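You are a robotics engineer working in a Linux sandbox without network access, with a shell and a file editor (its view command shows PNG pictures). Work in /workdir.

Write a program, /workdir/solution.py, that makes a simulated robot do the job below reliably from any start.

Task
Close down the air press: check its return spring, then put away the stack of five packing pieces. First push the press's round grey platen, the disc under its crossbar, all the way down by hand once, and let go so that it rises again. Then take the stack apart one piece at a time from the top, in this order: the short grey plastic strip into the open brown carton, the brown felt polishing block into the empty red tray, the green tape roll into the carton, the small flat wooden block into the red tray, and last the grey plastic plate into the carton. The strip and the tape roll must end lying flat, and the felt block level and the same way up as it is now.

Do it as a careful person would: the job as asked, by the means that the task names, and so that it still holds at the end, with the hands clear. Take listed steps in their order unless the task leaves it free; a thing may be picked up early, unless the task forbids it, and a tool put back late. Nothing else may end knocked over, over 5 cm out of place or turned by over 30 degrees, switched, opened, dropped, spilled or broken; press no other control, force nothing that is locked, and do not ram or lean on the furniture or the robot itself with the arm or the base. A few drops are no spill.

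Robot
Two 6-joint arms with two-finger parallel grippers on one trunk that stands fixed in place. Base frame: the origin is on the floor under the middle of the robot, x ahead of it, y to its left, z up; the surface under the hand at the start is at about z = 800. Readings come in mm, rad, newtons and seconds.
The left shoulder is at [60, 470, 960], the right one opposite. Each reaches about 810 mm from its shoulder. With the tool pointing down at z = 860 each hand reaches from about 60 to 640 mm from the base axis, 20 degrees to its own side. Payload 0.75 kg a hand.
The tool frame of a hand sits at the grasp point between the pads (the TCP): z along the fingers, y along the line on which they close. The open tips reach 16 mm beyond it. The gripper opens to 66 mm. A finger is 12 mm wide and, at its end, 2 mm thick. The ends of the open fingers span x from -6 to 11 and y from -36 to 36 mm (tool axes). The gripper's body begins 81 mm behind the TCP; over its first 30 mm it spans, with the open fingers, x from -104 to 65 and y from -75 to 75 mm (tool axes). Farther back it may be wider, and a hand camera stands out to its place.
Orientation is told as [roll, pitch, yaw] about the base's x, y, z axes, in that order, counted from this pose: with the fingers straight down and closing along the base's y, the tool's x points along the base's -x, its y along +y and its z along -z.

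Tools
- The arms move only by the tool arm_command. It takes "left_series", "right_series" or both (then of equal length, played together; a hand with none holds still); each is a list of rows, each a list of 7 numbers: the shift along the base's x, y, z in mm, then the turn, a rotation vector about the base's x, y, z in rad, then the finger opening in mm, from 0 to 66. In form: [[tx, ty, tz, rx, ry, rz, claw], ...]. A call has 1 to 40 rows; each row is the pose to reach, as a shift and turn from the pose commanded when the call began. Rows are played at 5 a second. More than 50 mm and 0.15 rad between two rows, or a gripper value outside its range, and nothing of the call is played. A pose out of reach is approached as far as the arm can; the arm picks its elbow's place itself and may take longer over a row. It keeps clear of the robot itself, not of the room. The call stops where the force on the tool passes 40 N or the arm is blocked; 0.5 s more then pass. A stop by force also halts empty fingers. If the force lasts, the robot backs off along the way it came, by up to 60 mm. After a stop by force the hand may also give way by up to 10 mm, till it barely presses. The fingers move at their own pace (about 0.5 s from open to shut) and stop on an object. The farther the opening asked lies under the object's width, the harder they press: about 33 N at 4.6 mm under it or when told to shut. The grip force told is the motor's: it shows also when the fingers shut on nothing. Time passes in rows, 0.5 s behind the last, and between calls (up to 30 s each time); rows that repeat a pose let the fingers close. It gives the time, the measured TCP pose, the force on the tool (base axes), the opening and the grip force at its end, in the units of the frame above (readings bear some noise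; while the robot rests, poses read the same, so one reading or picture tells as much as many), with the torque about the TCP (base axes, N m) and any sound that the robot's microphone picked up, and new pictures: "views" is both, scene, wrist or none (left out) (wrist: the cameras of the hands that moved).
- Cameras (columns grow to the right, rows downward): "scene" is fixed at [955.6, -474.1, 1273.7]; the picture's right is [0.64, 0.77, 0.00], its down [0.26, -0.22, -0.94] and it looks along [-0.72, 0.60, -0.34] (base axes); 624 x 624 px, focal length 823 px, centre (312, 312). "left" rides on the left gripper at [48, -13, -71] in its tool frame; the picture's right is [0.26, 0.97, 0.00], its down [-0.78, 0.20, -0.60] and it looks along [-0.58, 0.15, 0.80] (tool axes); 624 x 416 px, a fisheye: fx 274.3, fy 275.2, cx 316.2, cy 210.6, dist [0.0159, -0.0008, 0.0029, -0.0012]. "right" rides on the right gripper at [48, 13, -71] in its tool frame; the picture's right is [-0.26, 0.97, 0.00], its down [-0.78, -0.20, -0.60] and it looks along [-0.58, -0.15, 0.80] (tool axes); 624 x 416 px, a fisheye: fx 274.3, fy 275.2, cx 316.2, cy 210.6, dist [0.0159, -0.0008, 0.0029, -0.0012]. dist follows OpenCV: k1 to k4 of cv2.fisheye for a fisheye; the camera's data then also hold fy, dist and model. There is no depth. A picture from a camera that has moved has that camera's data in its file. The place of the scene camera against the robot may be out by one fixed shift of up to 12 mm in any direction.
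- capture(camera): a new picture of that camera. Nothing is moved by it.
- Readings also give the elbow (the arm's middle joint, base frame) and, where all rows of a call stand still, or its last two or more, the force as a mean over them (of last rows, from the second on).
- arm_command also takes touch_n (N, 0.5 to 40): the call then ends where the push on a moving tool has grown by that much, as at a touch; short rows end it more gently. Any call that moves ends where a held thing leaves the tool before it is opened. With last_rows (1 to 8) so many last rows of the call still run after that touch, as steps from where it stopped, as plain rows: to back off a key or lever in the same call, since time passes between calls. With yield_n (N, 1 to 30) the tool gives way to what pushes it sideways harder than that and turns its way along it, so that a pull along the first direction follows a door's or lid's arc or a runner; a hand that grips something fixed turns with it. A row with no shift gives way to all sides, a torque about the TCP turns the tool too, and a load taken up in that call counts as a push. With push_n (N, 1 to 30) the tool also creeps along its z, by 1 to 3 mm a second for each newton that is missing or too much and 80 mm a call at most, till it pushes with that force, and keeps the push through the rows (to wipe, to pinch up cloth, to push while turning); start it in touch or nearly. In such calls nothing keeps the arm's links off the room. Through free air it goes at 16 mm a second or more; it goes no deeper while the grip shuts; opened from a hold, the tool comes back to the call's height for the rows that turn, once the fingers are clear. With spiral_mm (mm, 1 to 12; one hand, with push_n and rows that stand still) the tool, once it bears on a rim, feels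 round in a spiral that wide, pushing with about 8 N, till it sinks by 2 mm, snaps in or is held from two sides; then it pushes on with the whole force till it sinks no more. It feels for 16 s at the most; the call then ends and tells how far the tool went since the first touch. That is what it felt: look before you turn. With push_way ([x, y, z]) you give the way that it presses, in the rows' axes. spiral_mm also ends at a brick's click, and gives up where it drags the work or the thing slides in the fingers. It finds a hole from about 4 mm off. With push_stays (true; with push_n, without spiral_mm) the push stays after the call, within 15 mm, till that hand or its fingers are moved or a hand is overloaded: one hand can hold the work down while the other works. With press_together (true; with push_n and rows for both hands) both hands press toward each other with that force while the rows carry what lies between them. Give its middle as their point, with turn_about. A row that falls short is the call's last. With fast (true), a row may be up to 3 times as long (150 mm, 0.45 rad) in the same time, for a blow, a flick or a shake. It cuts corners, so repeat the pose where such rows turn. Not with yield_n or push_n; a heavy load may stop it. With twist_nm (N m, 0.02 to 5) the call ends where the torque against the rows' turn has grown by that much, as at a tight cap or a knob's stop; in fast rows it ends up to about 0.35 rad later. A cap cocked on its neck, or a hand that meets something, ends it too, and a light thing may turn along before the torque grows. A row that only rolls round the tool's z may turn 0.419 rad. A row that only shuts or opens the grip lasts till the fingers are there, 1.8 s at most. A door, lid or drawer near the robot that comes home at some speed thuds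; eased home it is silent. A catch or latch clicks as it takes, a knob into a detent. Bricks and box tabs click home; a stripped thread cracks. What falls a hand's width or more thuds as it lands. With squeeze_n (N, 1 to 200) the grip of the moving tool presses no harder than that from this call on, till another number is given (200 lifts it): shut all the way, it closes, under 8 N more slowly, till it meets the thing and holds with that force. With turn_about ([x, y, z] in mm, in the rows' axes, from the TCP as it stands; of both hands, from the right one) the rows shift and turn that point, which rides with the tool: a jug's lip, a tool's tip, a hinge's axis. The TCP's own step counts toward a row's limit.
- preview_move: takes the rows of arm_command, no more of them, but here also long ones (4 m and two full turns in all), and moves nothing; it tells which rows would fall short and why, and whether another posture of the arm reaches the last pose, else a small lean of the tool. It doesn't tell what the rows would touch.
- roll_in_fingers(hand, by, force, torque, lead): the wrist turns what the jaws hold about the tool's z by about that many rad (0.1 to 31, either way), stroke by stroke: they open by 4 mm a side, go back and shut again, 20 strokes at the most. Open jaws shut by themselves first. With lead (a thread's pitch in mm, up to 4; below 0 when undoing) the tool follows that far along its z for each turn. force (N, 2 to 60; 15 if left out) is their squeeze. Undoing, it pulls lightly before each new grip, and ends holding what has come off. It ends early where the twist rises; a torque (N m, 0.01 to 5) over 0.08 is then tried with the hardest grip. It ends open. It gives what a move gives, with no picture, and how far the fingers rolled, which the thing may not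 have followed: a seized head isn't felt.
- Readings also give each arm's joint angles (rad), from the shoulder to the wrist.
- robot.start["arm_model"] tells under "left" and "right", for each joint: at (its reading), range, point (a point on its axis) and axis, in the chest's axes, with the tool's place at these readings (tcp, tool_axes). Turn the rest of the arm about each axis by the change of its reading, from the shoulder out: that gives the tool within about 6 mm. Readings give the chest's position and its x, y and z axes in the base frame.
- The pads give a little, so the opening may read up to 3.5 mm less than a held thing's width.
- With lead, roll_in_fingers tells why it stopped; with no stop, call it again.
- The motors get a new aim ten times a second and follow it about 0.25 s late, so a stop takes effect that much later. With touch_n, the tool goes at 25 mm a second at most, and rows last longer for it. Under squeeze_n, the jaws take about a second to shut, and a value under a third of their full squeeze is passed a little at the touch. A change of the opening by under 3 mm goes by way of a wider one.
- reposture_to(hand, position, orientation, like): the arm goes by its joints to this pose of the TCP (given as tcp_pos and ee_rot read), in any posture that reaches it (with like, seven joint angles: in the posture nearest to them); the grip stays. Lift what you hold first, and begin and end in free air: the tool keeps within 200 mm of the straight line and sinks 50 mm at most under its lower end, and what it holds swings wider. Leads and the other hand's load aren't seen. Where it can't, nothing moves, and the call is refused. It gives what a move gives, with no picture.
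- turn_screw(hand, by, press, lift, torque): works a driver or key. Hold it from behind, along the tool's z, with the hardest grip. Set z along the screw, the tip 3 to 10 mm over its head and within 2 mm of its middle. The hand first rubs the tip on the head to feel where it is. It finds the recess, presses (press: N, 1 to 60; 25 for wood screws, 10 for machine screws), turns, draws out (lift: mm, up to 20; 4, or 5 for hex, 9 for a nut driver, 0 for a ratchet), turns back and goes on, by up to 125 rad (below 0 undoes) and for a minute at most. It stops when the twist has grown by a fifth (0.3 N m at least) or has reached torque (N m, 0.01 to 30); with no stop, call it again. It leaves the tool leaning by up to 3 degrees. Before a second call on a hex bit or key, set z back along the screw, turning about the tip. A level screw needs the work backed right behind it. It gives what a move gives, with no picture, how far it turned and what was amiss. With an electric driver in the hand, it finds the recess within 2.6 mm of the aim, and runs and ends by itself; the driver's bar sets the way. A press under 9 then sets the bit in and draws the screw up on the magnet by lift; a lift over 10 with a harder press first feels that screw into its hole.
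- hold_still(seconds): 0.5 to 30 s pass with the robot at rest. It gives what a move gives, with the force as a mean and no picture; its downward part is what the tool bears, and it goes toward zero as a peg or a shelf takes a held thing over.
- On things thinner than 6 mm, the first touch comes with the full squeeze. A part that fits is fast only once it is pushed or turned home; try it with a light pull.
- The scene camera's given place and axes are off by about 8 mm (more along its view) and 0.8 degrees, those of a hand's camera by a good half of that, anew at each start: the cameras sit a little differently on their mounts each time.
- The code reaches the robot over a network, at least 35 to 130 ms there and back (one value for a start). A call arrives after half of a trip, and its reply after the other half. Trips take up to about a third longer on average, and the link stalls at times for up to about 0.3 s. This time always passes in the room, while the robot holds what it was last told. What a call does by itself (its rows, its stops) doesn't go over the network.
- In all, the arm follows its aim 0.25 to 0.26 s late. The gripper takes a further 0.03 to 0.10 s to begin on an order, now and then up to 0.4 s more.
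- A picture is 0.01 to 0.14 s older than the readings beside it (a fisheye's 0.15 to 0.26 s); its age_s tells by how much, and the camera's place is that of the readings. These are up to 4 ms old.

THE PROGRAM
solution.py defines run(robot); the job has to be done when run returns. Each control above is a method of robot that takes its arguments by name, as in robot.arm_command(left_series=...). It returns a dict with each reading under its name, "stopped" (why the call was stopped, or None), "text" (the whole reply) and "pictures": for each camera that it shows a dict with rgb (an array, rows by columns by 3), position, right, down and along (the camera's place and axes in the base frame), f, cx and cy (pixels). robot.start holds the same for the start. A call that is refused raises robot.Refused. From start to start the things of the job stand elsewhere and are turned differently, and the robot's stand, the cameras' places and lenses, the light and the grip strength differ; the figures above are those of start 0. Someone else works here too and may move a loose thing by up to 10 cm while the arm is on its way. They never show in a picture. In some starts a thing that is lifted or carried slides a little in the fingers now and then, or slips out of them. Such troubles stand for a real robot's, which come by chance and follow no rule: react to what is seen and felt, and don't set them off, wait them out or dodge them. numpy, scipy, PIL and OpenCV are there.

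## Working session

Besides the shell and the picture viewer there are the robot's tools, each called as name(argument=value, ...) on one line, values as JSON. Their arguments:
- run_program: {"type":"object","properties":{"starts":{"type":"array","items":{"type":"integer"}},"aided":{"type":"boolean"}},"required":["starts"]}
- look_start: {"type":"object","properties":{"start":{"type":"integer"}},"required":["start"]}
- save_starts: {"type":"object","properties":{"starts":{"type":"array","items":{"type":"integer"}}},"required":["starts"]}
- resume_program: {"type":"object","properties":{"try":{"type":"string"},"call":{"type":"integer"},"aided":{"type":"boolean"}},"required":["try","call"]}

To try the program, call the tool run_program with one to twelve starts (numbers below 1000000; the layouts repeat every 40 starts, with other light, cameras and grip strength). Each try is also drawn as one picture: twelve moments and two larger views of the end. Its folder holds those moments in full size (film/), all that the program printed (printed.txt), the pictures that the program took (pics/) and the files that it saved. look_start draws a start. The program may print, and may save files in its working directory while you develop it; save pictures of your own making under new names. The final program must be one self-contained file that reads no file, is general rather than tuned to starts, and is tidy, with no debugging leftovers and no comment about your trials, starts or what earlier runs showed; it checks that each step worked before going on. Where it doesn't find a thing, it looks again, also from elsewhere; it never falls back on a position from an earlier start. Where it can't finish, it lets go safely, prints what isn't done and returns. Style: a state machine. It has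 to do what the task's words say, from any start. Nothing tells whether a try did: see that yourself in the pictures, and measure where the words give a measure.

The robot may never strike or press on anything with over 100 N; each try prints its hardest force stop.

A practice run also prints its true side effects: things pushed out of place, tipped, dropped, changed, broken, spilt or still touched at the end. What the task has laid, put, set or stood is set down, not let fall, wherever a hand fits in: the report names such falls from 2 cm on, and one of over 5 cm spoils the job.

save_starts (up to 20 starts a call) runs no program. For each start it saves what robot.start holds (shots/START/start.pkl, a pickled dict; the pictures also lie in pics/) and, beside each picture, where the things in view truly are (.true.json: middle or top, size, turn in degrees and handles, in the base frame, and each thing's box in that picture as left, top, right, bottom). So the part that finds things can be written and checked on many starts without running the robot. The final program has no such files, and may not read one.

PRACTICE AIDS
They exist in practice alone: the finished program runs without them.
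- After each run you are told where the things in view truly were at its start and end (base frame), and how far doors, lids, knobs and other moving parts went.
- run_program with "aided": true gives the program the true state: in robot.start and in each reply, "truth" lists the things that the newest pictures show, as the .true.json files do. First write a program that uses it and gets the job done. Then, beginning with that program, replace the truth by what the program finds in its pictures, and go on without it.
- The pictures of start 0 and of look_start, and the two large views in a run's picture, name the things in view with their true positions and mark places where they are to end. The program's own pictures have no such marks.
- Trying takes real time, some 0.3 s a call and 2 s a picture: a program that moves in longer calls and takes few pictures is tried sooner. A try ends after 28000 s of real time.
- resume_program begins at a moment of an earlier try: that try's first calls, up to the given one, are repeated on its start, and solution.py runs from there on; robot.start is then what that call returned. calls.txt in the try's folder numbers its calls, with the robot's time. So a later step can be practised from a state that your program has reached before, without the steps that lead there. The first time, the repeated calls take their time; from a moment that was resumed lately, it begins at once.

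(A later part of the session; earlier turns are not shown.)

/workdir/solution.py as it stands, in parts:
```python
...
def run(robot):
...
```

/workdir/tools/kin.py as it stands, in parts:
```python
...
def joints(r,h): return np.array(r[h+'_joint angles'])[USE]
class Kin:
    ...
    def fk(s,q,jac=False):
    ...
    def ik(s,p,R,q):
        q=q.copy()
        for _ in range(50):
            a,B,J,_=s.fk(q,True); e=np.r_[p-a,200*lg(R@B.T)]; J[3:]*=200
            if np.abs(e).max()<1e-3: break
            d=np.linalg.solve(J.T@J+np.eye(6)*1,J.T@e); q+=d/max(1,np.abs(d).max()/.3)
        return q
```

View /workdir/tmp/a.png

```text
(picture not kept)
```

```bash
cd /workdir; cat > tools/lagdata.py <<'EOF'
import sys; sys.path.insert(0,'/workdir/tools')
from vis import *; from common import *
np.set_printoptions(precision=0,suppress=True,linewidth=200)
for run in('003_start0','004_start20'):
    L=pickle.load(open(f'runs/{run}/log.pkl','rb'));K={h:Kin(L[0],h) for h in('left','right')};last={h:joints(L[0],h) for h in K}
    for i,r in enumerate(L[1:],1):
        if 'cmd' not in r: continue
        h=r['hand'];q=joints(r,h);qc=K[h].ik(*r['cmd'],q);d=q-last[h];last[h]=q;p,R,J,P=K[h].fk(q,True)
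        ms=[(.8,(P[1]+P[2])/2,1),(.75,P[2]*.4+P[4]*.6,2),(.8,P[4]*.55+p*.45,5)];tg=np.array([sum(J[3:,j]@np.cross(c-P[j],[0,0,-9.81*m]) for m,c,l in ms if l>=j) for j in range(6)])/1000
        if abs(d).max()>.03 or 6<=i<28 and run[2]=='4': print(i,h[0],'d',' '.join('%5d'%x for x in d*1e3),' e',' '.join('%5.1f'%x for x in (q-qc)*1e3),' tg',' '.join('%4.1f'%x for x in tg[1:5]),np.array(r[h+'_ft_force']))
print(L[5]['text'])
EOF
python tools/lagdata.py
```

```text
1 l d  -670  -550   611     6   -70  -666  e -18.2  10.3 -15.0   8.7   9.4 -13.4  tg  2.6  3.6 -0.0 -0.0 [12. -7.  7.]
5 r d   -61   200  -155     0   -56   -60  e   2.7 -16.9  12.3  -0.6   3.5   0.3  tg  7.3  3.6 -0.0  0.0 [-15. -20. -10.]
6 r d  -134     2   203     0  -187  -135  e  -0.6  13.8   1.6  -0.6   1.5  -3.9  tg  7.3  3.7 -0.0 -0.0 [15. 18.  6.]
7 r d   111   163  -173     0    -6   111  e  -3.2 -20.1  30.0  -0.6 -11.0  -6.5  tg  8.1  3.7 -0.0  0.0 [-14. -22.  -6.]
8 r d     0     8   -14    17    14  -782  e  -3.3 -12.5  16.6  16.8   2.5  -4.2  tg  8.1  3.7 -0.0 -0.0 [-17. -23.  -7.]
9 r d    -4    11   -18     4    16  -784  e  -7.4  -1.6  -1.2  21.3  19.5  -2.9  tg  8.1  3.7 -0.0 -0.0 [-4. -5.  1.]
10 r d     0    -2    92     0   -98    -2  e  -7.4  -9.9   2.8  21.3  15.7  -4.9  tg  8.1  3.7 -0.0 -0.0 [4. 6. 6.]
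11 r d   -81  -183   318   239  -353  -164  e  -8.8  35.4  -6.8  18.9  27.5 -10.7  tg  7.4  3.7 -0.2  0.1 [16. 20.  2.]
12 r d   137   344  -599  -223   -44   555  e  -9.4 -23.6  54.3  27.8 -15.5 -19.1  tg  9.0  4.0 -0.0  0.3 [-16. -25.  -5.]
13 r d   -37  -294   340   -19   520 -1155  e  -5.6  52.3 -38.3  17.6  44.1   0.3  tg  7.5  3.6 -0.0 -0.0 [15. 23.  3.]
14 r d  -128  -306   449   -19  -141  -917  e   0.5  37.7 -29.5  -1.5  53.6   2.7  tg  6.0  3.6  0.0 -0.0 [13. 17.  4.]
15 r d    11   -43   223    25  -203  1569  e -10.1  21.5 -15.2  23.4  31.5 -20.8  tg  5.6  3.4 -0.0 -0.0 [ 8. 10. -3.]
16 r d     0    15   110    -1  -169   784  e -10.0 -28.1   5.0  20.9  16.8 -21.8  tg  5.5  3.3 -0.0  0.0 [3. 3. 8.]
17 r d   -21  -384   143    -5   256   243  e -13.3  14.9 -17.9  15.7  11.7 -22.9  tg  3.6  3.6 -0.0 -0.0 [10. 11.  3.]
18 r d   191   414  -514   -26    88  1511  e   2.8 -25.5  24.8 -10.7  -0.8   3.1  tg  6.1  3.7  0.0  0.0 [ -9. -16.  -7.]
19 r d    -8   359  -568    -9   219   592  e   7.6  -7.7  -0.8 -19.5  18.3  -2.0  tg  7.8  3.7  0.0 -0.0 [-14. -25.  -9.]
20 r d  -204   140  -597    26   439 -1585  e  -3.5 -90.6 175.2   6.3 -92.6   1.8  tg  7.8  3.1 -0.0  0.0 [4. 5. 6.]
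21 r d    -2    23   -56    -7    24    -5  e  57.0 -41.2   0.0 123.2 154.0 115.0  tg  7.8  3.1 -0.0  0.0 [-6. -7. -2.]
22 r d   117    33   131  -218  -307    31  e  59.3 -39.1   0.0 103.1 171.6  50.8  tg  8.3  3.5  0.1  0.1 [-15. -20. -10.]
23 r d    79   -32   136   -65  -316   445  e  56.4 -336.1 600.0 118.7 -166.0 135.8  tg  8.5  3.7  0.2  0.3 [5. 9. 7.]
24 r d  -323  -307   368   269   171 -1132  e  75.6 -128.8 244.1  18.6  91.0  79.3  tg  7.2  3.7  0.0  0.1 [10.  7. -1.]
25 r d   385    -1   388  -395  -444  1003  e  79.1 -131.8 146.8 145.8  83.3  17.9  tg  7.3  3.8  0.3  0.1 [-1. -5.  2.]
26 r d  -110   207  -435   -25   121  -185  e  73.5 -255.9 414.2 102.3 -13.6 104.9  tg  8.2  3.9  0.3  0.2 [-17. -25.  -9.]
27 r d   -72  -174   -20   575   619   -45  e  69.5 -296.0 593.0 139.3 -179.1 113.9  tg  7.1  3.4 -0.1 -0.1 [12. 16.  6.]
28 r d  -441  -999  1115   -51   -94  -464  e  67.9 -132.1  93.1  88.7 178.6  88.5  tg  1.6  3.5 -0.1 -0.1 [10.  6.  8.]
29 l d   564   719  -673    -3   -50   561  e  -6.3 -15.3  18.5   4.4  -4.2  -4.6  tg  6.6  3.7 -0.0  0.0 [-13.  18. -11.]
30 l d  -197    16   262     0  -292  -202  e  -2.2 -22.3  16.1   4.5  -9.0  -5.3  tg  6.7  3.6 -0.0  0.0 [ 4. -4.  7.]
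31 l d    -4    32    50     9   -75  -785  e  -6.3 -14.8   2.9  14.0   4.5  -5.1  tg  6.8  3.6 -0.0  0.0 [ 3. -4.  6.]
32 l d   117    86  -361     3   297  -663  e  -7.8   2.1  -8.8  17.5  22.5  -2.2  tg  7.3  3.7 -0.0 -0.0 [-16.  19.  -9.]
33 l d   119   234  -236   149  -201    99  e -12.1   3.8  -1.9  18.8  27.7 -10.8  tg  8.4  3.8 -0.1  0.1 [-16.  25.  -6.]
34 l d   -30   -62   312   148  -346  -136  e  -6.6  41.5  -8.8  20.0  24.8 -14.7  tg  8.1  3.8 -0.2  0.2 [ 16. -23.  -0.]
35 l d    42  -117   -96  -298   568  -618  e  -7.5  49.0 -17.1  16.8  39.4  -1.5  tg  7.5  3.6 -0.0 -0.1 [ 2. -1. -8.]
36 l d    61   -91   130   -21   -82  2930  e   0.9  21.8  10.0  -5.8  -3.4  -3.9  tg  7.1  3.7  0.0 -0.0 [ 13. -22.   5.]
37 l d  -209  -401   213    19   176 -1249  e -11.1  20.1  -2.8  13.7  -0.6  -8.7  tg  5.0  3.6 -0.0 -0.0 [ 10. -13.   5.]
1 l d  -689  -869  1109     5  -243  -687  e  -4.1  17.1 -16.9   4.7   9.6  -1.3  tg  2.6  3.6 -0.0 -0.0 [12. -6.  6.]
2 r d    47   452  -280     7  -163 -1518  e  -6.2  -6.8  24.5   7.5   1.2  -1.6  tg  7.3  3.7 -0.0 -0.0 [-13. -17.  -5.]
6 r d     2     0     0     0    -7     0  e  -4.2  -4.8  10.5   7.5   2.2  -1.6  tg  7.3  3.7 -0.0 -0.0 [-0. -2.  4.]
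7 r d     0     2     2     0    -8     0  e  -4.2  -3.0   2.6   7.5   3.1  -1.6  tg  7.3  3.7 -0.0 -0.0 [3. 3. 7.]
8 r d     0     0    12     0   -10     0  e  -4.2  -3.2   5.0   7.5   2.9  -1.6  tg  7.3  3.7 -0.0 -0.0 [4. 4. 7.]
9 r d     0     0    10     0   -11     0  e  -4.2  -3.6   5.6   7.5   1.7  -1.6  tg  7.3  3.7 -0.0 -0.0 [4. 5. 8.]
10 r d     0     0     6     0    -8     0  e  -4.2  -4.0   2.4   7.5   3.4  -1.6  tg  7.3  3.7 -0.0 -0.0 [4. 4. 8.]
11 r d     0     2     6     0    -8     0  e  -4.2  -2.6   0.4   7.5   4.0  -1.6  tg  7.3  3.7 -0.0 -0.0 [3. 3. 8.]
12 r d     0     3     8     0   -11     0  e  -4.2  -0.3  -0.5   7.5   2.6  -1.6  tg  7.4  3.7 -0.0 -0.0 [2. 2. 8.]
13 r d     0     0     9     0    -6     0  e  -4.2  -1.1  -0.2   7.5   5.1  -1.6  tg  7.4  3.7 -0.0 -0.0 [1. 2. 6.]
14 r d     0     0     0     0     0     0  e  -4.2  -0.3   8.5   7.5  -4.4  -1.6  tg  7.4  3.7 -0.0 -0.0 [ -8. -10.  -2.]
15 r d     0     0     0     0     8     0  e  -4.2   0.4  17.4   7.5  -5.0  -1.6  tg  7.3  3.7 -0.0 -0.0 [-14. -18.  -7.]
16 r d     0     0    -3     0     5     0  e  -4.2   1.0  23.4   7.5  -9.6  -1.6  tg  7.3  3.7 -0.0 -0.0 [-12. -16.  -8.]
17 r d     0     0   -18     0    16     0  e  -4.2   1.4  14.6   7.5  -3.3  -1.6  tg  7.3  3.7 -0.0 -0.0 [-14. -18.  -7.]
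18 r d     0     0    -6     0    10     0  e  -4.2   1.8  17.0   7.5  -2.1  -1.6  tg  7.3  3.7 -0.0 -0.0 [-13. -16.  -7.]
19 r d     0     0   -10     0     7     0  e  -4.2   2.0  16.6   7.5  -4.9  -1.6  tg  7.4  3.7 -0.0 -0.0 [-12. -16.  -7.]
20 r d     0     0    -4     0     8     0  e  -4.2   2.2  21.5   7.5  -6.8  -1.6  tg  7.3  3.7 -0.0 -0.0 [-13. -18.  -7.]
21 r d     0     0   -11     0    10     0  e  -4.2   2.2  20.5   7.5  -5.8  -1.6  tg  7.3  3.7 -0.0 -0.0 [-12. -16.  -9.]
22 r d     0     0    -8     0     9     0  e  -4.2   2.0  21.7   7.5  -6.9  -1.6  tg  7.4  3.7 -0.0 -0.0 [-12. -16.  -7.]
23 r d     0     0   -10     0    12     0  e  -4.2   1.8  22.1   7.5  -5.1  -1.6  tg  7.3  3.7 -0.0 -0.0 [-12. -16.  -8.]
24 r d     0     0    -9     0     8     0  e  -4.2   1.4  23.8   7.5  -7.4  -1.6  tg  7.3  3.7 -0.0 -0.0 [-11. -17.  -9.]
25 r d     2     0     0     0     0     0  e  -2.2   1.8  13.1   7.5   2.9  -1.6  tg  7.3  3.7 -0.0 -0.0 [-4. -4.  0.]
26 r d    -2     0     0     0    -3    -2  e  -4.2   2.0   2.7   7.5  10.1  -3.6  tg  7.4  3.7 -0.0 -0.0 [-7. -8. -1.]
27 r d     0     2     7     0   -12     0  e  -4.2   4.2  -0.5   7.5   8.2  -3.6  tg  7.4  3.7 -0.0 -0.0 [4. 7. 8.]
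72 r d    -9     9  -232  -141    90  1537  e  -0.5 -10.8  34.9   3.6 -14.8  -0.8  tg  7.5  3.7  0.1  0.1 [-16. -23. -12.]
73 r d   -93   325  -548  -158    19  -158  e   8.8 -34.8  70.9  17.0 -19.5  13.9  tg  8.6  3.5  0.2  0.2 [-12. -14.  -5.]
74 r d    -2    70   -75   -26   -23    73  e  19.1 -61.1  -0.0  91.9 180.6 -276.9  tg  8.8  3.6  0.2  0.2 [1. 2. 2.]
75 r d    27   -66   324   -50  -317   536  e   7.2 -335.4 600.0 107.1 -148.4 -180.4  tg  8.9  3.9  0.2  0.3 [24. 26.  7.]
76 r d    82  -124   195    26   -89  -143  e  17.8 -278.4 488.3 109.1 -83.1 -213.3  tg  8.6  3.9  0.2  0.3 [22. 30.  7.]
77 r d   -32   -71    56   104   124 -1583  e  80.9 -74.0 117.8 -89.8 157.4 -165.9  tg  8.3  3.9  0.2  0.2 [14. 19.  3.]
78 r d  -141   -47   -49    53    62  -157  e  73.3 -107.1 180.3 -107.7 110.5 -173.5  tg  8.0  3.8  0.1  0.2 [ -4.  -4. -12.]
79 r d  -145  -231   356    92  -131   210  e  58.1 -77.5  84.0 -81.6 175.5 -187.0  tg  7.1  3.9  0.1  0.2 [22. 16. 10.]
80 r d    44   -48    88    56   135   377  e  36.6 -46.6  28.9  -6.3 199.1 -226.9  tg  6.7  3.8  0.0  0.1 [20. 14.  5.]
81 r d   313   -40   237  -314  -203   747  e  37.3 -109.1  50.6 117.3 172.9 -301.8  tg  6.5  3.8  0.2  0.1 [0. 1. 6.]
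82 r d    80   250  -314    65   -18   391  e  25.9 -140.0 142.8 131.7  76.3 -290.9  tg  7.8  3.8  0.2  0.2 [-12. -22.  -6.]
time: 10.7
left_tcp_pos: [281.8, 379.7, 1100.0]
left_ee_rot: [0.0, 0.014, 0.003]
left_ft_force: [8.3, -4.3, 2.6]
left_mean force: [7.87, -4.32, 3.04]
left_ft_torque: [0.0, -0.23, 0.01]
left_grip_width: 66.0
left_finger_force: 0.1
left_joint angles: [0.382, -0.377, 0.0, 1.819, 0.005, 1.714, 0.386]
left_elbow: [9.1, 491.0, 1261.0]
right_tcp_pos: [358.4, -84.5, 996.6]
right_ee_rot: [0.014, 0.007, 1.566]
right_ft_force: [-10.0, -12.9, -3.1]
right_mean force: [-10.03, -13.55, -3.02]
right_ft_torque: [-0.28, 0.18, -0.03]
right_grip_width: 66.0
right_finger_force: 0.0
right_joint angles: [0.909, 0.478, 0.0, 1.103, 0.007, 1.576, -0.658]
right_elbow: [177.0, -319.0, 1199.1]
right joints allow a turn about the tool's z of: [3.665, -2.269]
chest position: [0.0, -0.0, 959.9]
chest axes: [[1.0, 0.0, 0.0], [0.0, 1.0, 0.0], [0.0, 0.0, 1.0]]
```

```bash
cd /workdir; cat > tools/lagdata.py <<'EOF'
import sys; sys.path.insert(0,'/workdir/tools')
from vis import *; from common import *
np.set_printoptions(precision=3,suppress=True,linewidth=200)
for run in('003_start0','004_start20'):
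    L=pickle.load(open(f'runs/{run}/log.pkl','rb'));K={h:Kin(L[0],h) for h in('left','right')};last={h:joints(L[0],h) for h in K};E=[];TA=[]
    for i,r in enumerate(L[1:],1):
        if 'cmd' not in r: continue
        h=r['hand'];q=joints(r,h);qc=K[h].ik(*r['cmd'],q);d=q-last[h];last[h]=q;p,R,J,P=K[h].fk(q,True)
        ms=[(.8,(P[1]+P[2])/2,1),(.75,P[2]*.4+P[4]*.6,2),(.8,P[4]*.55+p*.45,5)];tg=np.array([sum(J[3:,j]@np.cross(c-P[j],[0,0,-9.81*m]) for m,c,l in ms if l>=j) for j in range(6)])/1000
        tau=J.T@np.r_[np.array(r.get(h+'_mean force',r[h+'_ft_force']))/1000,r[h+'_ft_torque']]
        if run[2]=='4' and 2<=i<72: E.append(q-qc);TA.append(tau)
        if abs(d).max()>.03: print(i,h[0],'d',' '.join('%5d'%x for x in d*1e3),' tau',' '.join('%5.2f'%x for x in tau),' tg',' '.join('%4.1f'%x for x in tg[1:5]),'dp',(p-r['cmd'][0]).round(1))
E=np.array(E);TA=np.array(TA)
for j in range(6):
    c=np.polyfit(E[:,j],TA[:,j],1);print(j,c,np.std(np.polyval(c,E[:,j])-TA[:,j]),TA[:,j].min(),TA[:,j].max())
print(L[74]['text'][:400])
EOF
python tools/lagdata.py
```

```text
1 l d  -670  -550   611     6   -70  -666  tau  0.09 -0.12 -4.49  0.01 -2.97  0.05  tg  2.6  3.6 -0.0 -0.0 dp [2.8 1.7 2. ]
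5 r d   -61   200  -155     0   -56   -60  tau  0.35  3.04  6.79  0.28  5.15  0.03  tg  7.3  3.6 -0.0  0.0 dp [-3.2 -2.7  4.6]
6 r d  -134     2   203     0  -187  -135  tau  0.05 -1.57 -5.97 -0.00 -4.20  0.04  tg  7.3  3.7 -0.0 -0.0 dp [ 0.2 -0.3 -7.2]
7 r d   111   163  -173     0    -6   111  tau -0.04  3.05  7.00  0.08  5.29 -0.04  tg  8.1  3.7 -0.0  0.0 dp [-0.7 -4.2  1.7]
8 r d     0     8   -14    17    14  -782  tau  0.32  3.28  7.28 -0.02  5.18  0.05  tg  8.1  3.7 -0.0 -0.0 dp [-3.5 -2.2  1.7]
9 r d    -4    11   -18     4    16  -784  tau -0.09 -0.06  1.63  0.07  1.83  0.06  tg  8.1  3.7 -0.0 -0.0 dp [-2.3 -2.8  1.3]
10 r d     0    -2    92     0   -98    -2  tau -0.30 -3.15 -2.88  0.04 -0.83  0.06  tg  8.1  3.7 -0.0 -0.0 dp [-2.2 -2.7  4.4]
11 r d   -81  -183   318   239  -353  -164  tau -0.64 -0.45 -6.01  0.30 -4.30 -0.01  tg  7.4  3.7 -0.2  0.1 dp [ -1.5  -3.1 -16.8]
12 r d   137   344  -599  -223   -44   555  tau -0.11  3.83  7.19 -0.03  5.86  0.00  tg  9.0  4.0 -0.0  0.3 dp [-1.9 -5.6 -4.4]
13 r d   -37  -294   340   -19   520 -1155  tau -0.26 -1.45 -6.87  0.05 -5.63  0.02  tg  7.5  3.6 -0.0 -0.0 dp [ -0.3   0.9 -14.2]
14 r d  -128  -306   449   -19  -141  -917  tau  0.17 -0.51 -5.78  0.20 -3.69  0.05  tg  6.0  3.6  0.0 -0.0 dp [-1.3 -1.6 -6.6]
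15 r d    11   -43   223    25  -203  1569  tau -0.05 -0.37 -5.37 -0.02 -3.64 -0.03  tg  5.6  3.4 -0.0 -0.0 dp [-1.7 -1.2 -3.9]
16 r d     0    15   110    -1  -169   784  tau -0.01 -2.38 -2.48  0.01 -0.26 -0.02  tg  5.5  3.3 -0.0  0.0 dp [-2.1 -2.7  9.6]
17 r d   -21  -384   143    -5   256   243  tau  0.09 -0.43 -4.94  0.03 -3.27 -0.02  tg  3.6  3.6 -0.0 -0.0 dp [2.6 1.8 0.9]
18 r d   191   414  -514   -26    88  1511  tau -0.24  1.66  5.79 -0.01  3.19 -0.06  tg  6.1  3.7  0.0  0.0 dp [-2.6 -6.3  3.5]
19 r d    -8   359  -568    -9   219   592  tau  0.23  3.02  6.77  0.19  4.83 -0.05  tg  7.8  3.7  0.0 -0.0 dp [-2.  -3.3  4.3]
20 r d  -204   140  -597    26   439 -1585  tau -0.07  0.15  0.86 -0.05  1.40  0.05  tg  7.8  3.1 -0.0  0.0 dp [-0.2 -1.2  1.1]
21 r d    -2    23   -56    -7    24    -5  tau -0.12 -0.40  0.70  0.02  1.66 -0.06  tg  7.8  3.1 -0.0  0.0 dp [-78.2  -2.3   4.1]
22 r d   117    33   131  -218  -307    31  tau -1.03  2.44  4.29  0.03  4.99 -0.07  tg  8.3  3.5  0.1  0.1 dp [-76.6  -4.3  -0.6]
23 r d    79   -32   136   -65  -316   445  tau  0.50 -2.36 -2.73 -0.06 -2.04 -0.02  tg  8.5  3.7  0.2  0.3 dp [-75.8  -5.   -7.1]
24 r d  -323  -307   368   269   171 -1132  tau  0.24  2.69  0.11 -0.00 -1.38  0.01  tg  7.2  3.7  0.0  0.1 dp [-73.5  -1.3 -17.5]
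25 r d   385    -1   388  -395  -444  1003  tau -0.08 -1.71 -0.38 -0.03  0.75  0.02  tg  7.3  3.8  0.3  0.1 dp [-78.1  -6.    5. ]
26 r d  -110   207  -435   -25   121  -185  tau -2.01  3.12  6.78  0.68  5.42  0.04  tg  8.2  3.9  0.3  0.2 dp [-80.9  -3.2  -1.5]
27 r d   -72  -174   -20   575   619   -45  tau -0.49 -0.56 -4.69 -0.04 -4.69  0.03  tg  7.1  3.4 -0.1 -0.1 dp [-76.9   0.5 -11.9]
28 r d  -441  -999  1115   -51   -94  -464  tau -0.07  0.06 -3.72  0.31 -2.28 -0.01  tg  1.6  3.5 -0.1 -0.1 dp [-75.7  -0.4   3.8]
29 l d   564   719  -673    -3   -50   561  tau -0.07  2.13  5.93  0.01  3.66 -0.08  tg  6.6  3.7 -0.0  0.0 dp [-0.6  4.2  1.5]
30 l d  -197    16   262     0  -292  -202  tau  0.32 -2.73 -2.84  0.17 -0.61  0.04  tg  6.7  3.6 -0.0  0.0 dp [-1.7  1.7  5.5]
31 l d    -4    32    50     9   -75  -785  tau  0.12 -2.72 -2.61  0.07 -0.43  0.06  tg  6.8  3.6 -0.0  0.0 dp [-0.9  1.   6. ]
32 l d   117    86  -361     3   297  -663  tau -0.09  2.24  6.42  0.05  4.27  0.04  tg  7.3  3.7 -0.0 -0.0 dp [-1.5  2.2  1.7]
33 l d   119   234  -236   149  -201    99  tau  0.79  3.26  7.29 -0.39  5.94 -0.08  tg  8.4  3.8 -0.1  0.1 dp [-0.   5.7 -2.1]
34 l d   -30   -62   312   148  -346  -136  tau -1.10 -0.34 -6.12  0.23 -4.73 -0.05  tg  8.1  3.8 -0.2  0.2 dp [ -2.3   2.8 -21.3]
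35 l d    42  -117   -96  -298   568  -618  tau -0.24  3.28  1.40 -0.03 -0.76  0.01  tg  7.5  3.6 -0.0 -0.1 dp [ -1.3   2.6 -18.7]
36 l d    61   -91   130   -21   -82  2930  tau -0.29 -1.25 -6.66 -0.06 -4.72 -0.03  tg  7.1  3.7  0.0 -0.0 dp [  0.2   1.  -13.4]
37 l d  -209  -401   213    19   176 -1249  tau  0.21 -0.30 -5.03  0.09 -3.74  0.04  tg  5.0  3.6 -0.0 -0.0 dp [ 3.2 -1.6 -6.5]
1 l d  -689  -869  1109     5  -243  -687  tau  0.18 -0.14 -4.26  0.12 -2.86  0.06  tg  2.6  3.6 -0.0 -0.0 dp [ 3.  -1.1  0.9]
2 r d    47   452  -280     7  -163 -1518  tau -0.34  2.29  6.47 -0.16  4.75  0.02  tg  7.3  3.7 -0.0 -0.0 dp [-2.1 -5.2 -3.9]
72 r d    -9     9  -232  -141    90  1537  tau -0.86  3.46  7.36  0.18  5.40  0.00  tg  7.5  3.7  0.1  0.1 dp [-2.  -1.9 -5.2]
73 r d   -93   325  -548  -158    19  -158  tau -1.30  1.14  2.61 -0.14  3.62  0.01  tg  8.6  3.5  0.2  0.2 dp [-10.7   1.5  -4.4]
74 r d    -2    70   -75   -26   -23    73  tau  0.59 -0.48 -0.28  0.22 -0.07 -0.02  tg  8.8  3.6  0.2  0.2 dp [-56.  -13.1  11.6]
75 r d    27   -66   324   -50  -317   536  tau  2.04 -2.65 -6.55 -0.03 -7.01 -0.00  tg  8.9  3.9  0.2  0.3 dp [-53.4 -16.   -6.1]
76 r d    82  -124   195    26   -89  -143  tau  1.98 -2.32 -7.51 -0.36 -6.95  0.01  tg  8.6  3.9  0.2  0.3 dp [-53.1 -15.4  -6.5]
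77 r d   -32   -71    56   104   124 -1583  tau  0.58  2.11 -0.86  0.11 -1.95  0.01  tg  8.3  3.9  0.2  0.2 dp [-54.1 -14.5  -7.7]
78 r d  -141   -47   -49    53    62  -157  tau -0.02  4.74  3.40  0.30  0.86  0.03  tg  8.0  3.8  0.1  0.2 dp [-51.2 -14.   -8.9]
79 r d  -145  -231   356    92  -131   210  tau  0.73 -1.26 -6.67 -0.06 -5.02 -0.03  tg  7.1  3.9  0.1  0.2 dp [-52.3 -14.2  -2.8]
80 r d    44   -48    88    56   135   377  tau  0.03 -0.91 -6.51 -0.23 -5.31 -0.05  tg  6.7  3.8  0.0  0.1 dp [-48.2 -13.8   3.6]
81 r d   313   -40   237  -314  -203   747  tau  0.06 -2.53 -3.07 -0.45 -0.94 -0.02  tg  6.5  3.8  0.2  0.1 dp [-54.4 -18.8  22. ]
82 r d    80   250  -314    65   -18   391  tau -1.37  2.15  6.33  0.16  4.34 -0.07  tg  7.8  3.8  0.2  0.2 dp [-53.5 -18.9  17.3]
0 [102.409   0.368] 0.2786778806288989 -0.8446761630199562 0.7441393621456993
1 [-41.452   1.027] 2.2094670700870305 -3.360023921791532 3.7679664159041537
2 [473.72   -3.064] 2.169212087427468 -7.065337519390067 7.360729573278757
3 [2231.239  -16.85 ] 0.16621835727373022 -0.3750925519537051 0.303555120325097
4 [-516.855    1.712] 2.076479697155323 -5.194483331991967 4.934101514479202
5 [8.453 0.025] 0.024497351985895158 -0.07310131690456528 0.06320292293023219
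time: 71.7
left_tcp_pos: [279.6, 380.7, 1101.9]
left_ee_rot: [-0.003, 0.009, 0.003]
left_ft_force: [1.5, -1.1, 0.3]
left_ft_torque: [0.01, 0.02, 0.06]
left_grip_width: 66.0
left_finger_force: 0.1
left_joint angles: [0.38, -0.389, 0.0, 1.82, 0.007, 1.717, 0.384]
left_elbow: [6.1, 492.0, 1260.0]
right_tcp_pos: [524.1, -73.2, 1041.6]
right_ee_rot: [0.042, -0.451, -0.082]
right_ft_force: [0.6, 1.9, 1.
```

```bash
cd /workdir; python - <<'EOF'
s=open('tools/lagdata.py').read()
s=s.replace("tau=J.T@np.r_[np.array(r.get(h+'_mean force',r[h+'_ft_force']))/1000,r[h+'_ft_torque']]","F=np.array(r.get(h+'_mean force',r[h+'_ft_force']))/1000;tau=np.r_[np.cross(J[3:,:3].T,P[4]-P[:3])@F,J[3:,3:].T@r[h+'_ft_torque']]")
s=s.replace("print(L[74]['text'][:400])","print(np.c_[E[::2]*1e3,TA[::2]].round(1))")
open('tools/lagdata.py','w').write(s)
EOF
python tools/lagdata.py | cut -c1-112
```

```text
1 l d  -670  -550   611     6   -70  -666  tau  0.16  2.86 -1.51 -0.14 -0.34  0.05  tg  2.6  3.6 -0.0 -0.0 dp [2
5 r d   -61   200  -155     0   -56   -60  tau  0.38 -2.10  1.64  0.13  0.38  0.03  tg  7.3  3.6 -0.0  0.0 dp [-
6 r d  -134     2   203     0  -187  -135  tau  0.09  2.63 -1.77 -0.04  0.36  0.04  tg  7.3  3.7 -0.0 -0.0 dp [ 
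7 r d   111   163  -173     0    -6   111  tau -0.07 -2.24  1.71  0.11  0.16 -0.04  tg  8.1  3.7 -0.0  0.0 dp [-
8 r d     0     8   -14    17    14  -782  tau  0.29 -1.90  2.10 -0.11 -0.38  0.05  tg  8.1  3.7 -0.0 -0.0 dp [-
9 r d    -4    11   -18     4    16  -784  tau -0.07 -1.88 -0.20  0.09  0.27  0.06  tg  8.1  3.7 -0.0 -0.0 dp [-
10 r d     0    -2    92     0   -98    -2  tau -0.22 -2.32 -2.05  0.09  0.36  0.06  tg  8.1  3.7 -0.0 -0.0 dp [
11 r d   -81  -183   318   239  -353  -164  tau  0.36  3.74 -1.82 -0.11  0.40 -0.01  tg  7.4  3.7 -0.2  0.1 dp [
12 r d   137   344  -599  -223   -44   555  tau -0.31 -2.03  1.34  0.09  0.08  0.00  tg  9.0  4.0 -0.0  0.3 dp [
13 r d   -37  -294   340   -19   520 -1155  tau -0.15  4.18 -1.24  0.09 -0.26  0.02  tg  7.5  3.6 -0.0 -0.0 dp [
14 r d  -128  -306   449   -19  -141  -917  tau  0.23  3.17 -2.09  0.10  0.37  0.05  tg  6.0  3.6  0.0 -0.0 dp [
15 r d    11   -43   223    25  -203  1569  tau  0.00  3.27 -1.73 -0.05 -0.12 -0.03  tg  5.6  3.4 -0.0 -0.0 dp [
16 r d     0    15   110    -1  -169   784  tau -0.02 -2.13 -2.22 -0.01  0.38 -0.02  tg  5.5  3.3 -0.0  0.0 dp [
17 r d   -21  -384   143    -5   256   243  tau  0.12  2.84 -1.67 -0.07 -0.33 -0.02  tg  3.6  3.6 -0.0 -0.0 dp [
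18 r d   191   414  -514   -26    88  1511  tau -0.26 -1.54  2.59  0.10 -0.36 -0.06  tg  6.1  3.7  0.0  0.0 dp [
19 r d    -8   359  -568    -9   219   592  tau  0.27 -1.80  1.95  0.06 -0.36 -0.05  tg  7.8  3.7  0.0 -0.0 dp [
20 r d  -204   140  -597    26   439 -1585  tau -0.03 -1.25 -0.54 -0.04  0.37  0.05  tg  7.8  3.1 -0.0  0.0 dp [
21 r d    -2    23   -56    -7    24    -5  tau -0.18 -2.07 -0.96  0.08 -0.27 -0.06  tg  7.8  3.1 -0.0  0.0 dp [
22 r d   117    33   131  -218  -307    31  tau -0.12 -2.44 -0.59  0.16  0.38 -0.07  tg  8.3  3.5  0.1  0.1 dp [
23 r d    79   -32   136   -65  -316   445  tau -0.05 -0.41 -0.78  0.11  0.38 -0.02  tg  8.5  3.7  0.2  0.3 dp [
24 r d  -323  -307   368   269   171 -1132  tau  0.23  4.06  1.48 -0.11  0.18  0.01  tg  7.2  3.7  0.0  0.1 dp [
25 r d   385    -1   388  -395  -444  1003  tau  0.24 -2.38 -1.05  0.15  0.40  0.02  tg  7.3  3.8  0.3  0.1 dp [
26 r d  -110   207  -435   -25   121  -185  tau  0.10 -1.84  1.83  0.14 -0.39  0.04  tg  8.2  3.9  0.3  0.2 dp [
27 r d   -72  -174   -20   575   619   -45  tau  0.16  4.08 -0.05 -0.11 -0.33  0.03  tg  7.1  3.4 -0.1 -0.1 dp [
28 r d  -441  -999  1115   -51   -94  -464  tau  0.17  2.32 -1.46  0.07 -0.34 -0.01  tg  1.6  3.5 -0.1 -0.1 dp [
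29 l d   564   719  -673    -3   -50   561  tau -0.17 -1.53  2.27  0.08 -0.34 -0.08  tg  6.6  3.7 -0.0  0.0 dp [
30 l d  -197    16   262     0  -292  -202  tau  0.36 -2.11 -2.22  0.01  0.31  0.04  tg  6.7  3.6 -0.0  0.0 dp [
31 l d    -4    32    50     9   -75  -785  tau  0.19 -2.29 -2.17 -0.03  0.34  0.06  tg  6.8  3.6 -0.0  0.0 dp [
32 l d   117    86  -361     3   297  -663  tau -0.12 -2.02  2.15  0.13 -0.34  0.04  tg  7.3  3.7 -0.0 -0.0 dp [
33 l d   119   234  -236   149  -201    99  tau -0.20 -2.59  1.44 -0.16  0.34 -0.07  tg  8.4  3.8 -0.1  0.1 dp [
34 l d   -30   -62   312   148  -346  -136  tau  0.20  4.22 -1.57 -0.11  0.33 -0.05  tg  8.1  3.8 -0.2  0.2 dp [
35 l d    42  -117   -96  -298   568  -618  tau -0.22  4.04  2.16  0.08 -0.31  0.01  tg  7.5  3.6 -0.0 -0.1 dp [
36 l d    61   -91   130   -21   -82  2930  tau -0.34  3.47 -1.94  0.08  0.33 -0.02  tg  7.1  3.7  0.0 -0.0 dp [
37 l d  -209  -401   213    19   176 -1249  tau  0.30  3.44 -1.29 -0.08 -0.29  0.04  tg  5.0  3.6 -0.0 -0.0 dp [
1 l d  -689  -869  1109     5  -243  -687  tau  0.26  2.72 -1.40 -0.09 -0.37  0.06  tg  2.6  3.6 -0.0 -0.0 dp [ 
2 r d    47   452  -280     7  -163 -1518  tau -0.36 -2.45  1.72 -0.01  0.41  0.02  tg  7.3  3.7 -0.0 -0.0 dp [-
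72 r d    -9     9  -232  -141    90  1537  tau -0.17 -1.88  2.01  0.07 -0.39 -0.00  tg  7.5  3.7  0.1  0.1 dp [
73 r d   -93   325  -548  -158    19  -158  tau -0.29 -2.32 -0.86  0.12 -0.28  0.01  tg  8.6  3.5  0.2  0.2 dp [
74 r d    -2    70   -75   -26   -23    73  tau  0.48 -0.41 -0.21  0.10  0.36 -0.02  tg  8.8  3.6  0.2  0.2 dp [
75 r d    27   -66   324   -50  -317   536  tau -0.45  3.89 -0.01  0.12  0.26  0.00  tg  8.9  3.9  0.2  0.3 dp [
76 r d    82  -124   195    26   -89  -143  tau -0.21  4.26 -0.92 -0.09  0.40  0.01  tg  8.6  3.9  0.2  0.3 dp [
77 r d   -32   -71    56   104   124 -1583  tau  0.10  4.01  1.03 -0.09  0.31  0.01  tg  8.3  3.9  0.2  0.2 dp [
78 r d  -141   -47   -49    53    62  -157  tau  0.07  3.90  2.55 -0.04 -0.42  0.03  tg  8.0  3.8  0.1  0.2 dp [
79 r d  -145  -231   356    92  -131   210  tau  0.26  3.73 -1.67 -0.07  0.43 -0.03  tg  7.1  3.9  0.1  0.2 dp [
80 r d    44   -48    88    56   135   377  tau -0.17  4.40 -1.20 -0.12 -0.38 -0.05  tg  6.7  3.8  0.0  0.1 dp [
81 r d   313   -40   237  -314  -203   747  tau -0.20 -1.61 -2.14  0.10  0.29 -0.02  tg  6.5  3.8  0.2  0.1 dp [
82 r d    80   250  -314    65   -18   391  tau -0.27 -2.05  2.13 -0.12 -0.38 -0.07  tg  7.8  3.8  0.2  0.2 dp [
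0 [111.213   0.403] 0.27872576262827276 -0.8356371622720794 0.7596291019180011
1 [132.053  -1.777] 0.5083599925858862 -3.2312102058180865 4.653841747503846
2 [175.563  -1.157] 0.9659029531891151 -2.4611682518494766 3.005279106854102
3 [283.731  -2.157] 0.021720617837452407 -0.06737434990541541 0.03581631819192264
4 [53.137 -0.085] 0.23733017594137892 -0.42757089867160464 0.4395106008736944
5 [8.48  0.025] 0.02447800748919431 -0.07301140317248041 0.06318832202397312
[[-6.2 -6.8 24.5  7.5  1.2 -1.6 -0.4 -2.5  1.7 -0.   0.4  0. ]
 [-6.2 -6.8 22.5  7.5 -0.8 -1.6 -0.2 -2.4  1.2  0.   0.3 -0. ]
 [-4.2 -4.8 10.5  7.5  2.2 -1.6 -0.6 -2.4 -1.2 -0.   0.4  0. ]
 [-4.2 -3.2  5.   7.5  2.9 -1.6 -0.5 -2.1 -2.1 -0.   0.4  0. ]
 [-4.2 -4.   2.4  7.5  3.4 -1.6 -0.3 -2.8 -2.5 -0.   0.4  0. ]
 [-4.2 -0.3 -0.5  7.5  2.6 -1.6 -0.1 -3.2 -2.4 -0.   0.4  0. ]
 [-4.2 -0.3  8.5  7.5 -4.4 -1.6  0.  -1.7  0.9  0.  -0.4  0. ]
 [-4.2  1.  23.4  7.5 -9.6 -1.6 -0.2 -0.8  2.7 -0.  -0.4  0. ]
 [-4.2  1.8 17.   7.5 -2.1 -1.6  0.3 -1.3  2.4  0.  -0.4  0. ]
 [-4.2  2.2 21.5  7.5 -6.8 -1.6 -0.4 -1.6  2.3 -0.  -0.4  0. ]
 [-4.2  2.  21.7  7.5 -6.9 -1.6 -0.4 -1.   2.3  0.  -0.4  0. ]
 [-4.2  1.4 23.8  7.5 -7.4 -1.6 -0.7 -0.4  2.7 -0.  -0.4  0. ]
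 [-4.2  2.   2.7  7.5 10.1 -3.6  0.4 -2.1  0.3 -0.   0.3  0.1]
 [-7.  11.8 -1.1  7.5  6.  -6.4 -0.6 -0.4 -1.9 -0.   0.4 -0. ]
 [-7.8 26.7 -7.4  7.5 10.4 -7.3 -0.7  1.2 -2.  -0.   0.4  0. ]
 [-7.8 41.2 -2.8  7.5 10.3 -7.2 -0.4  3.9 -1.8 -0.   0.4 -0. ]
 [-5.9 44.3 -3.3  7.5  4.8 -5.3 -0.3  3.4 -2.1 -0.   0.4 -0. ]
 [-0.9 36.3  9.7  7.5  0.8  0.7  0.5  3.4  1.1 -0.  -0.1  0. ]
 [-2.8 20.2  9.2  7.5  3.3 -2.2  0.4  1.6  3.   0.  -0.4  0. ]
 [ 0.2  5.7 13.6  7.5  1.4  0.7  0.4 -0.7  2.7 -0.  -0.4  0. ]
 [-0.  -2.2 18.9  7.5 -1.   0.6  0.6 -2.3  2.3 -0.  -0.3 -0. ]
 [-1.3  1.4  9.2  7.5  3.2  1.2  0.5 -2.4  2.2  0.  -0.4  0. ]
 [-1.8 -0.6 17.6  7.5 -2.3 -1.2  0.7 -1.7  2.5 -0.  -0.3  0. ]
 [-6.3 17.4 -3.8  7.5  6.2 -5.8 -0.7 -0.1 -2.1 -0.   0.4 -0. ]
 [-3.4 35.1 -7.8  7.5 10.5 -0.9  0.2  2.5 -1.7 -0.1  0.4  0. ]
 [-1.8 42.6 -4.4  7.5 10.6 -0.3  0.8  3.8 -1.8 -0.   0.4  0.1]
 [-1.1 40.5  0.2  7.5  6.1  0.4  0.2  3.7 -1.8 -0.   0.4  0. ]
 [-1.2 40.8 -1.1  7.6  7.1 -0.7  0.3  3.5 -2.1  0.   0.4  0. ]
 [-7.2 32.8 13.9  7.6  2.1 -4.7 -0.3  3.   2.1 -0.  -0.3 -0. ]
 [-8.1 14.5 21.2  7.5 -5.9 -5.6 -0.2  0.7  2.9  0.  -0.4 -0.1]
 [-4.8 -3.4 21.6  7.5 -5.4 -4.3 -0.4 -2.3  2.4 -0.1 -0.4 -0. ]
 [-5.4 -3.9 20.2  7.5 -1.5 -2.9 -0.6 -2.2  2.3 -0.  -0.4  0. ]
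 [-5.9  1.  14.1  7.5 -2.4 -3.3 -0.1 -1.8  2.4 -0.  -0.4 -0. ]
 [-4.2 -2.7 20.5  7.5 -4.  -3.6 -0.5 -2.1  2.4  0.  -0.4 -0. ]
 [ 1.1 18.  -2.9  7.5  8.6  1.7  0.2 -0.  -2.  -0.   0.4  0. ]]
```

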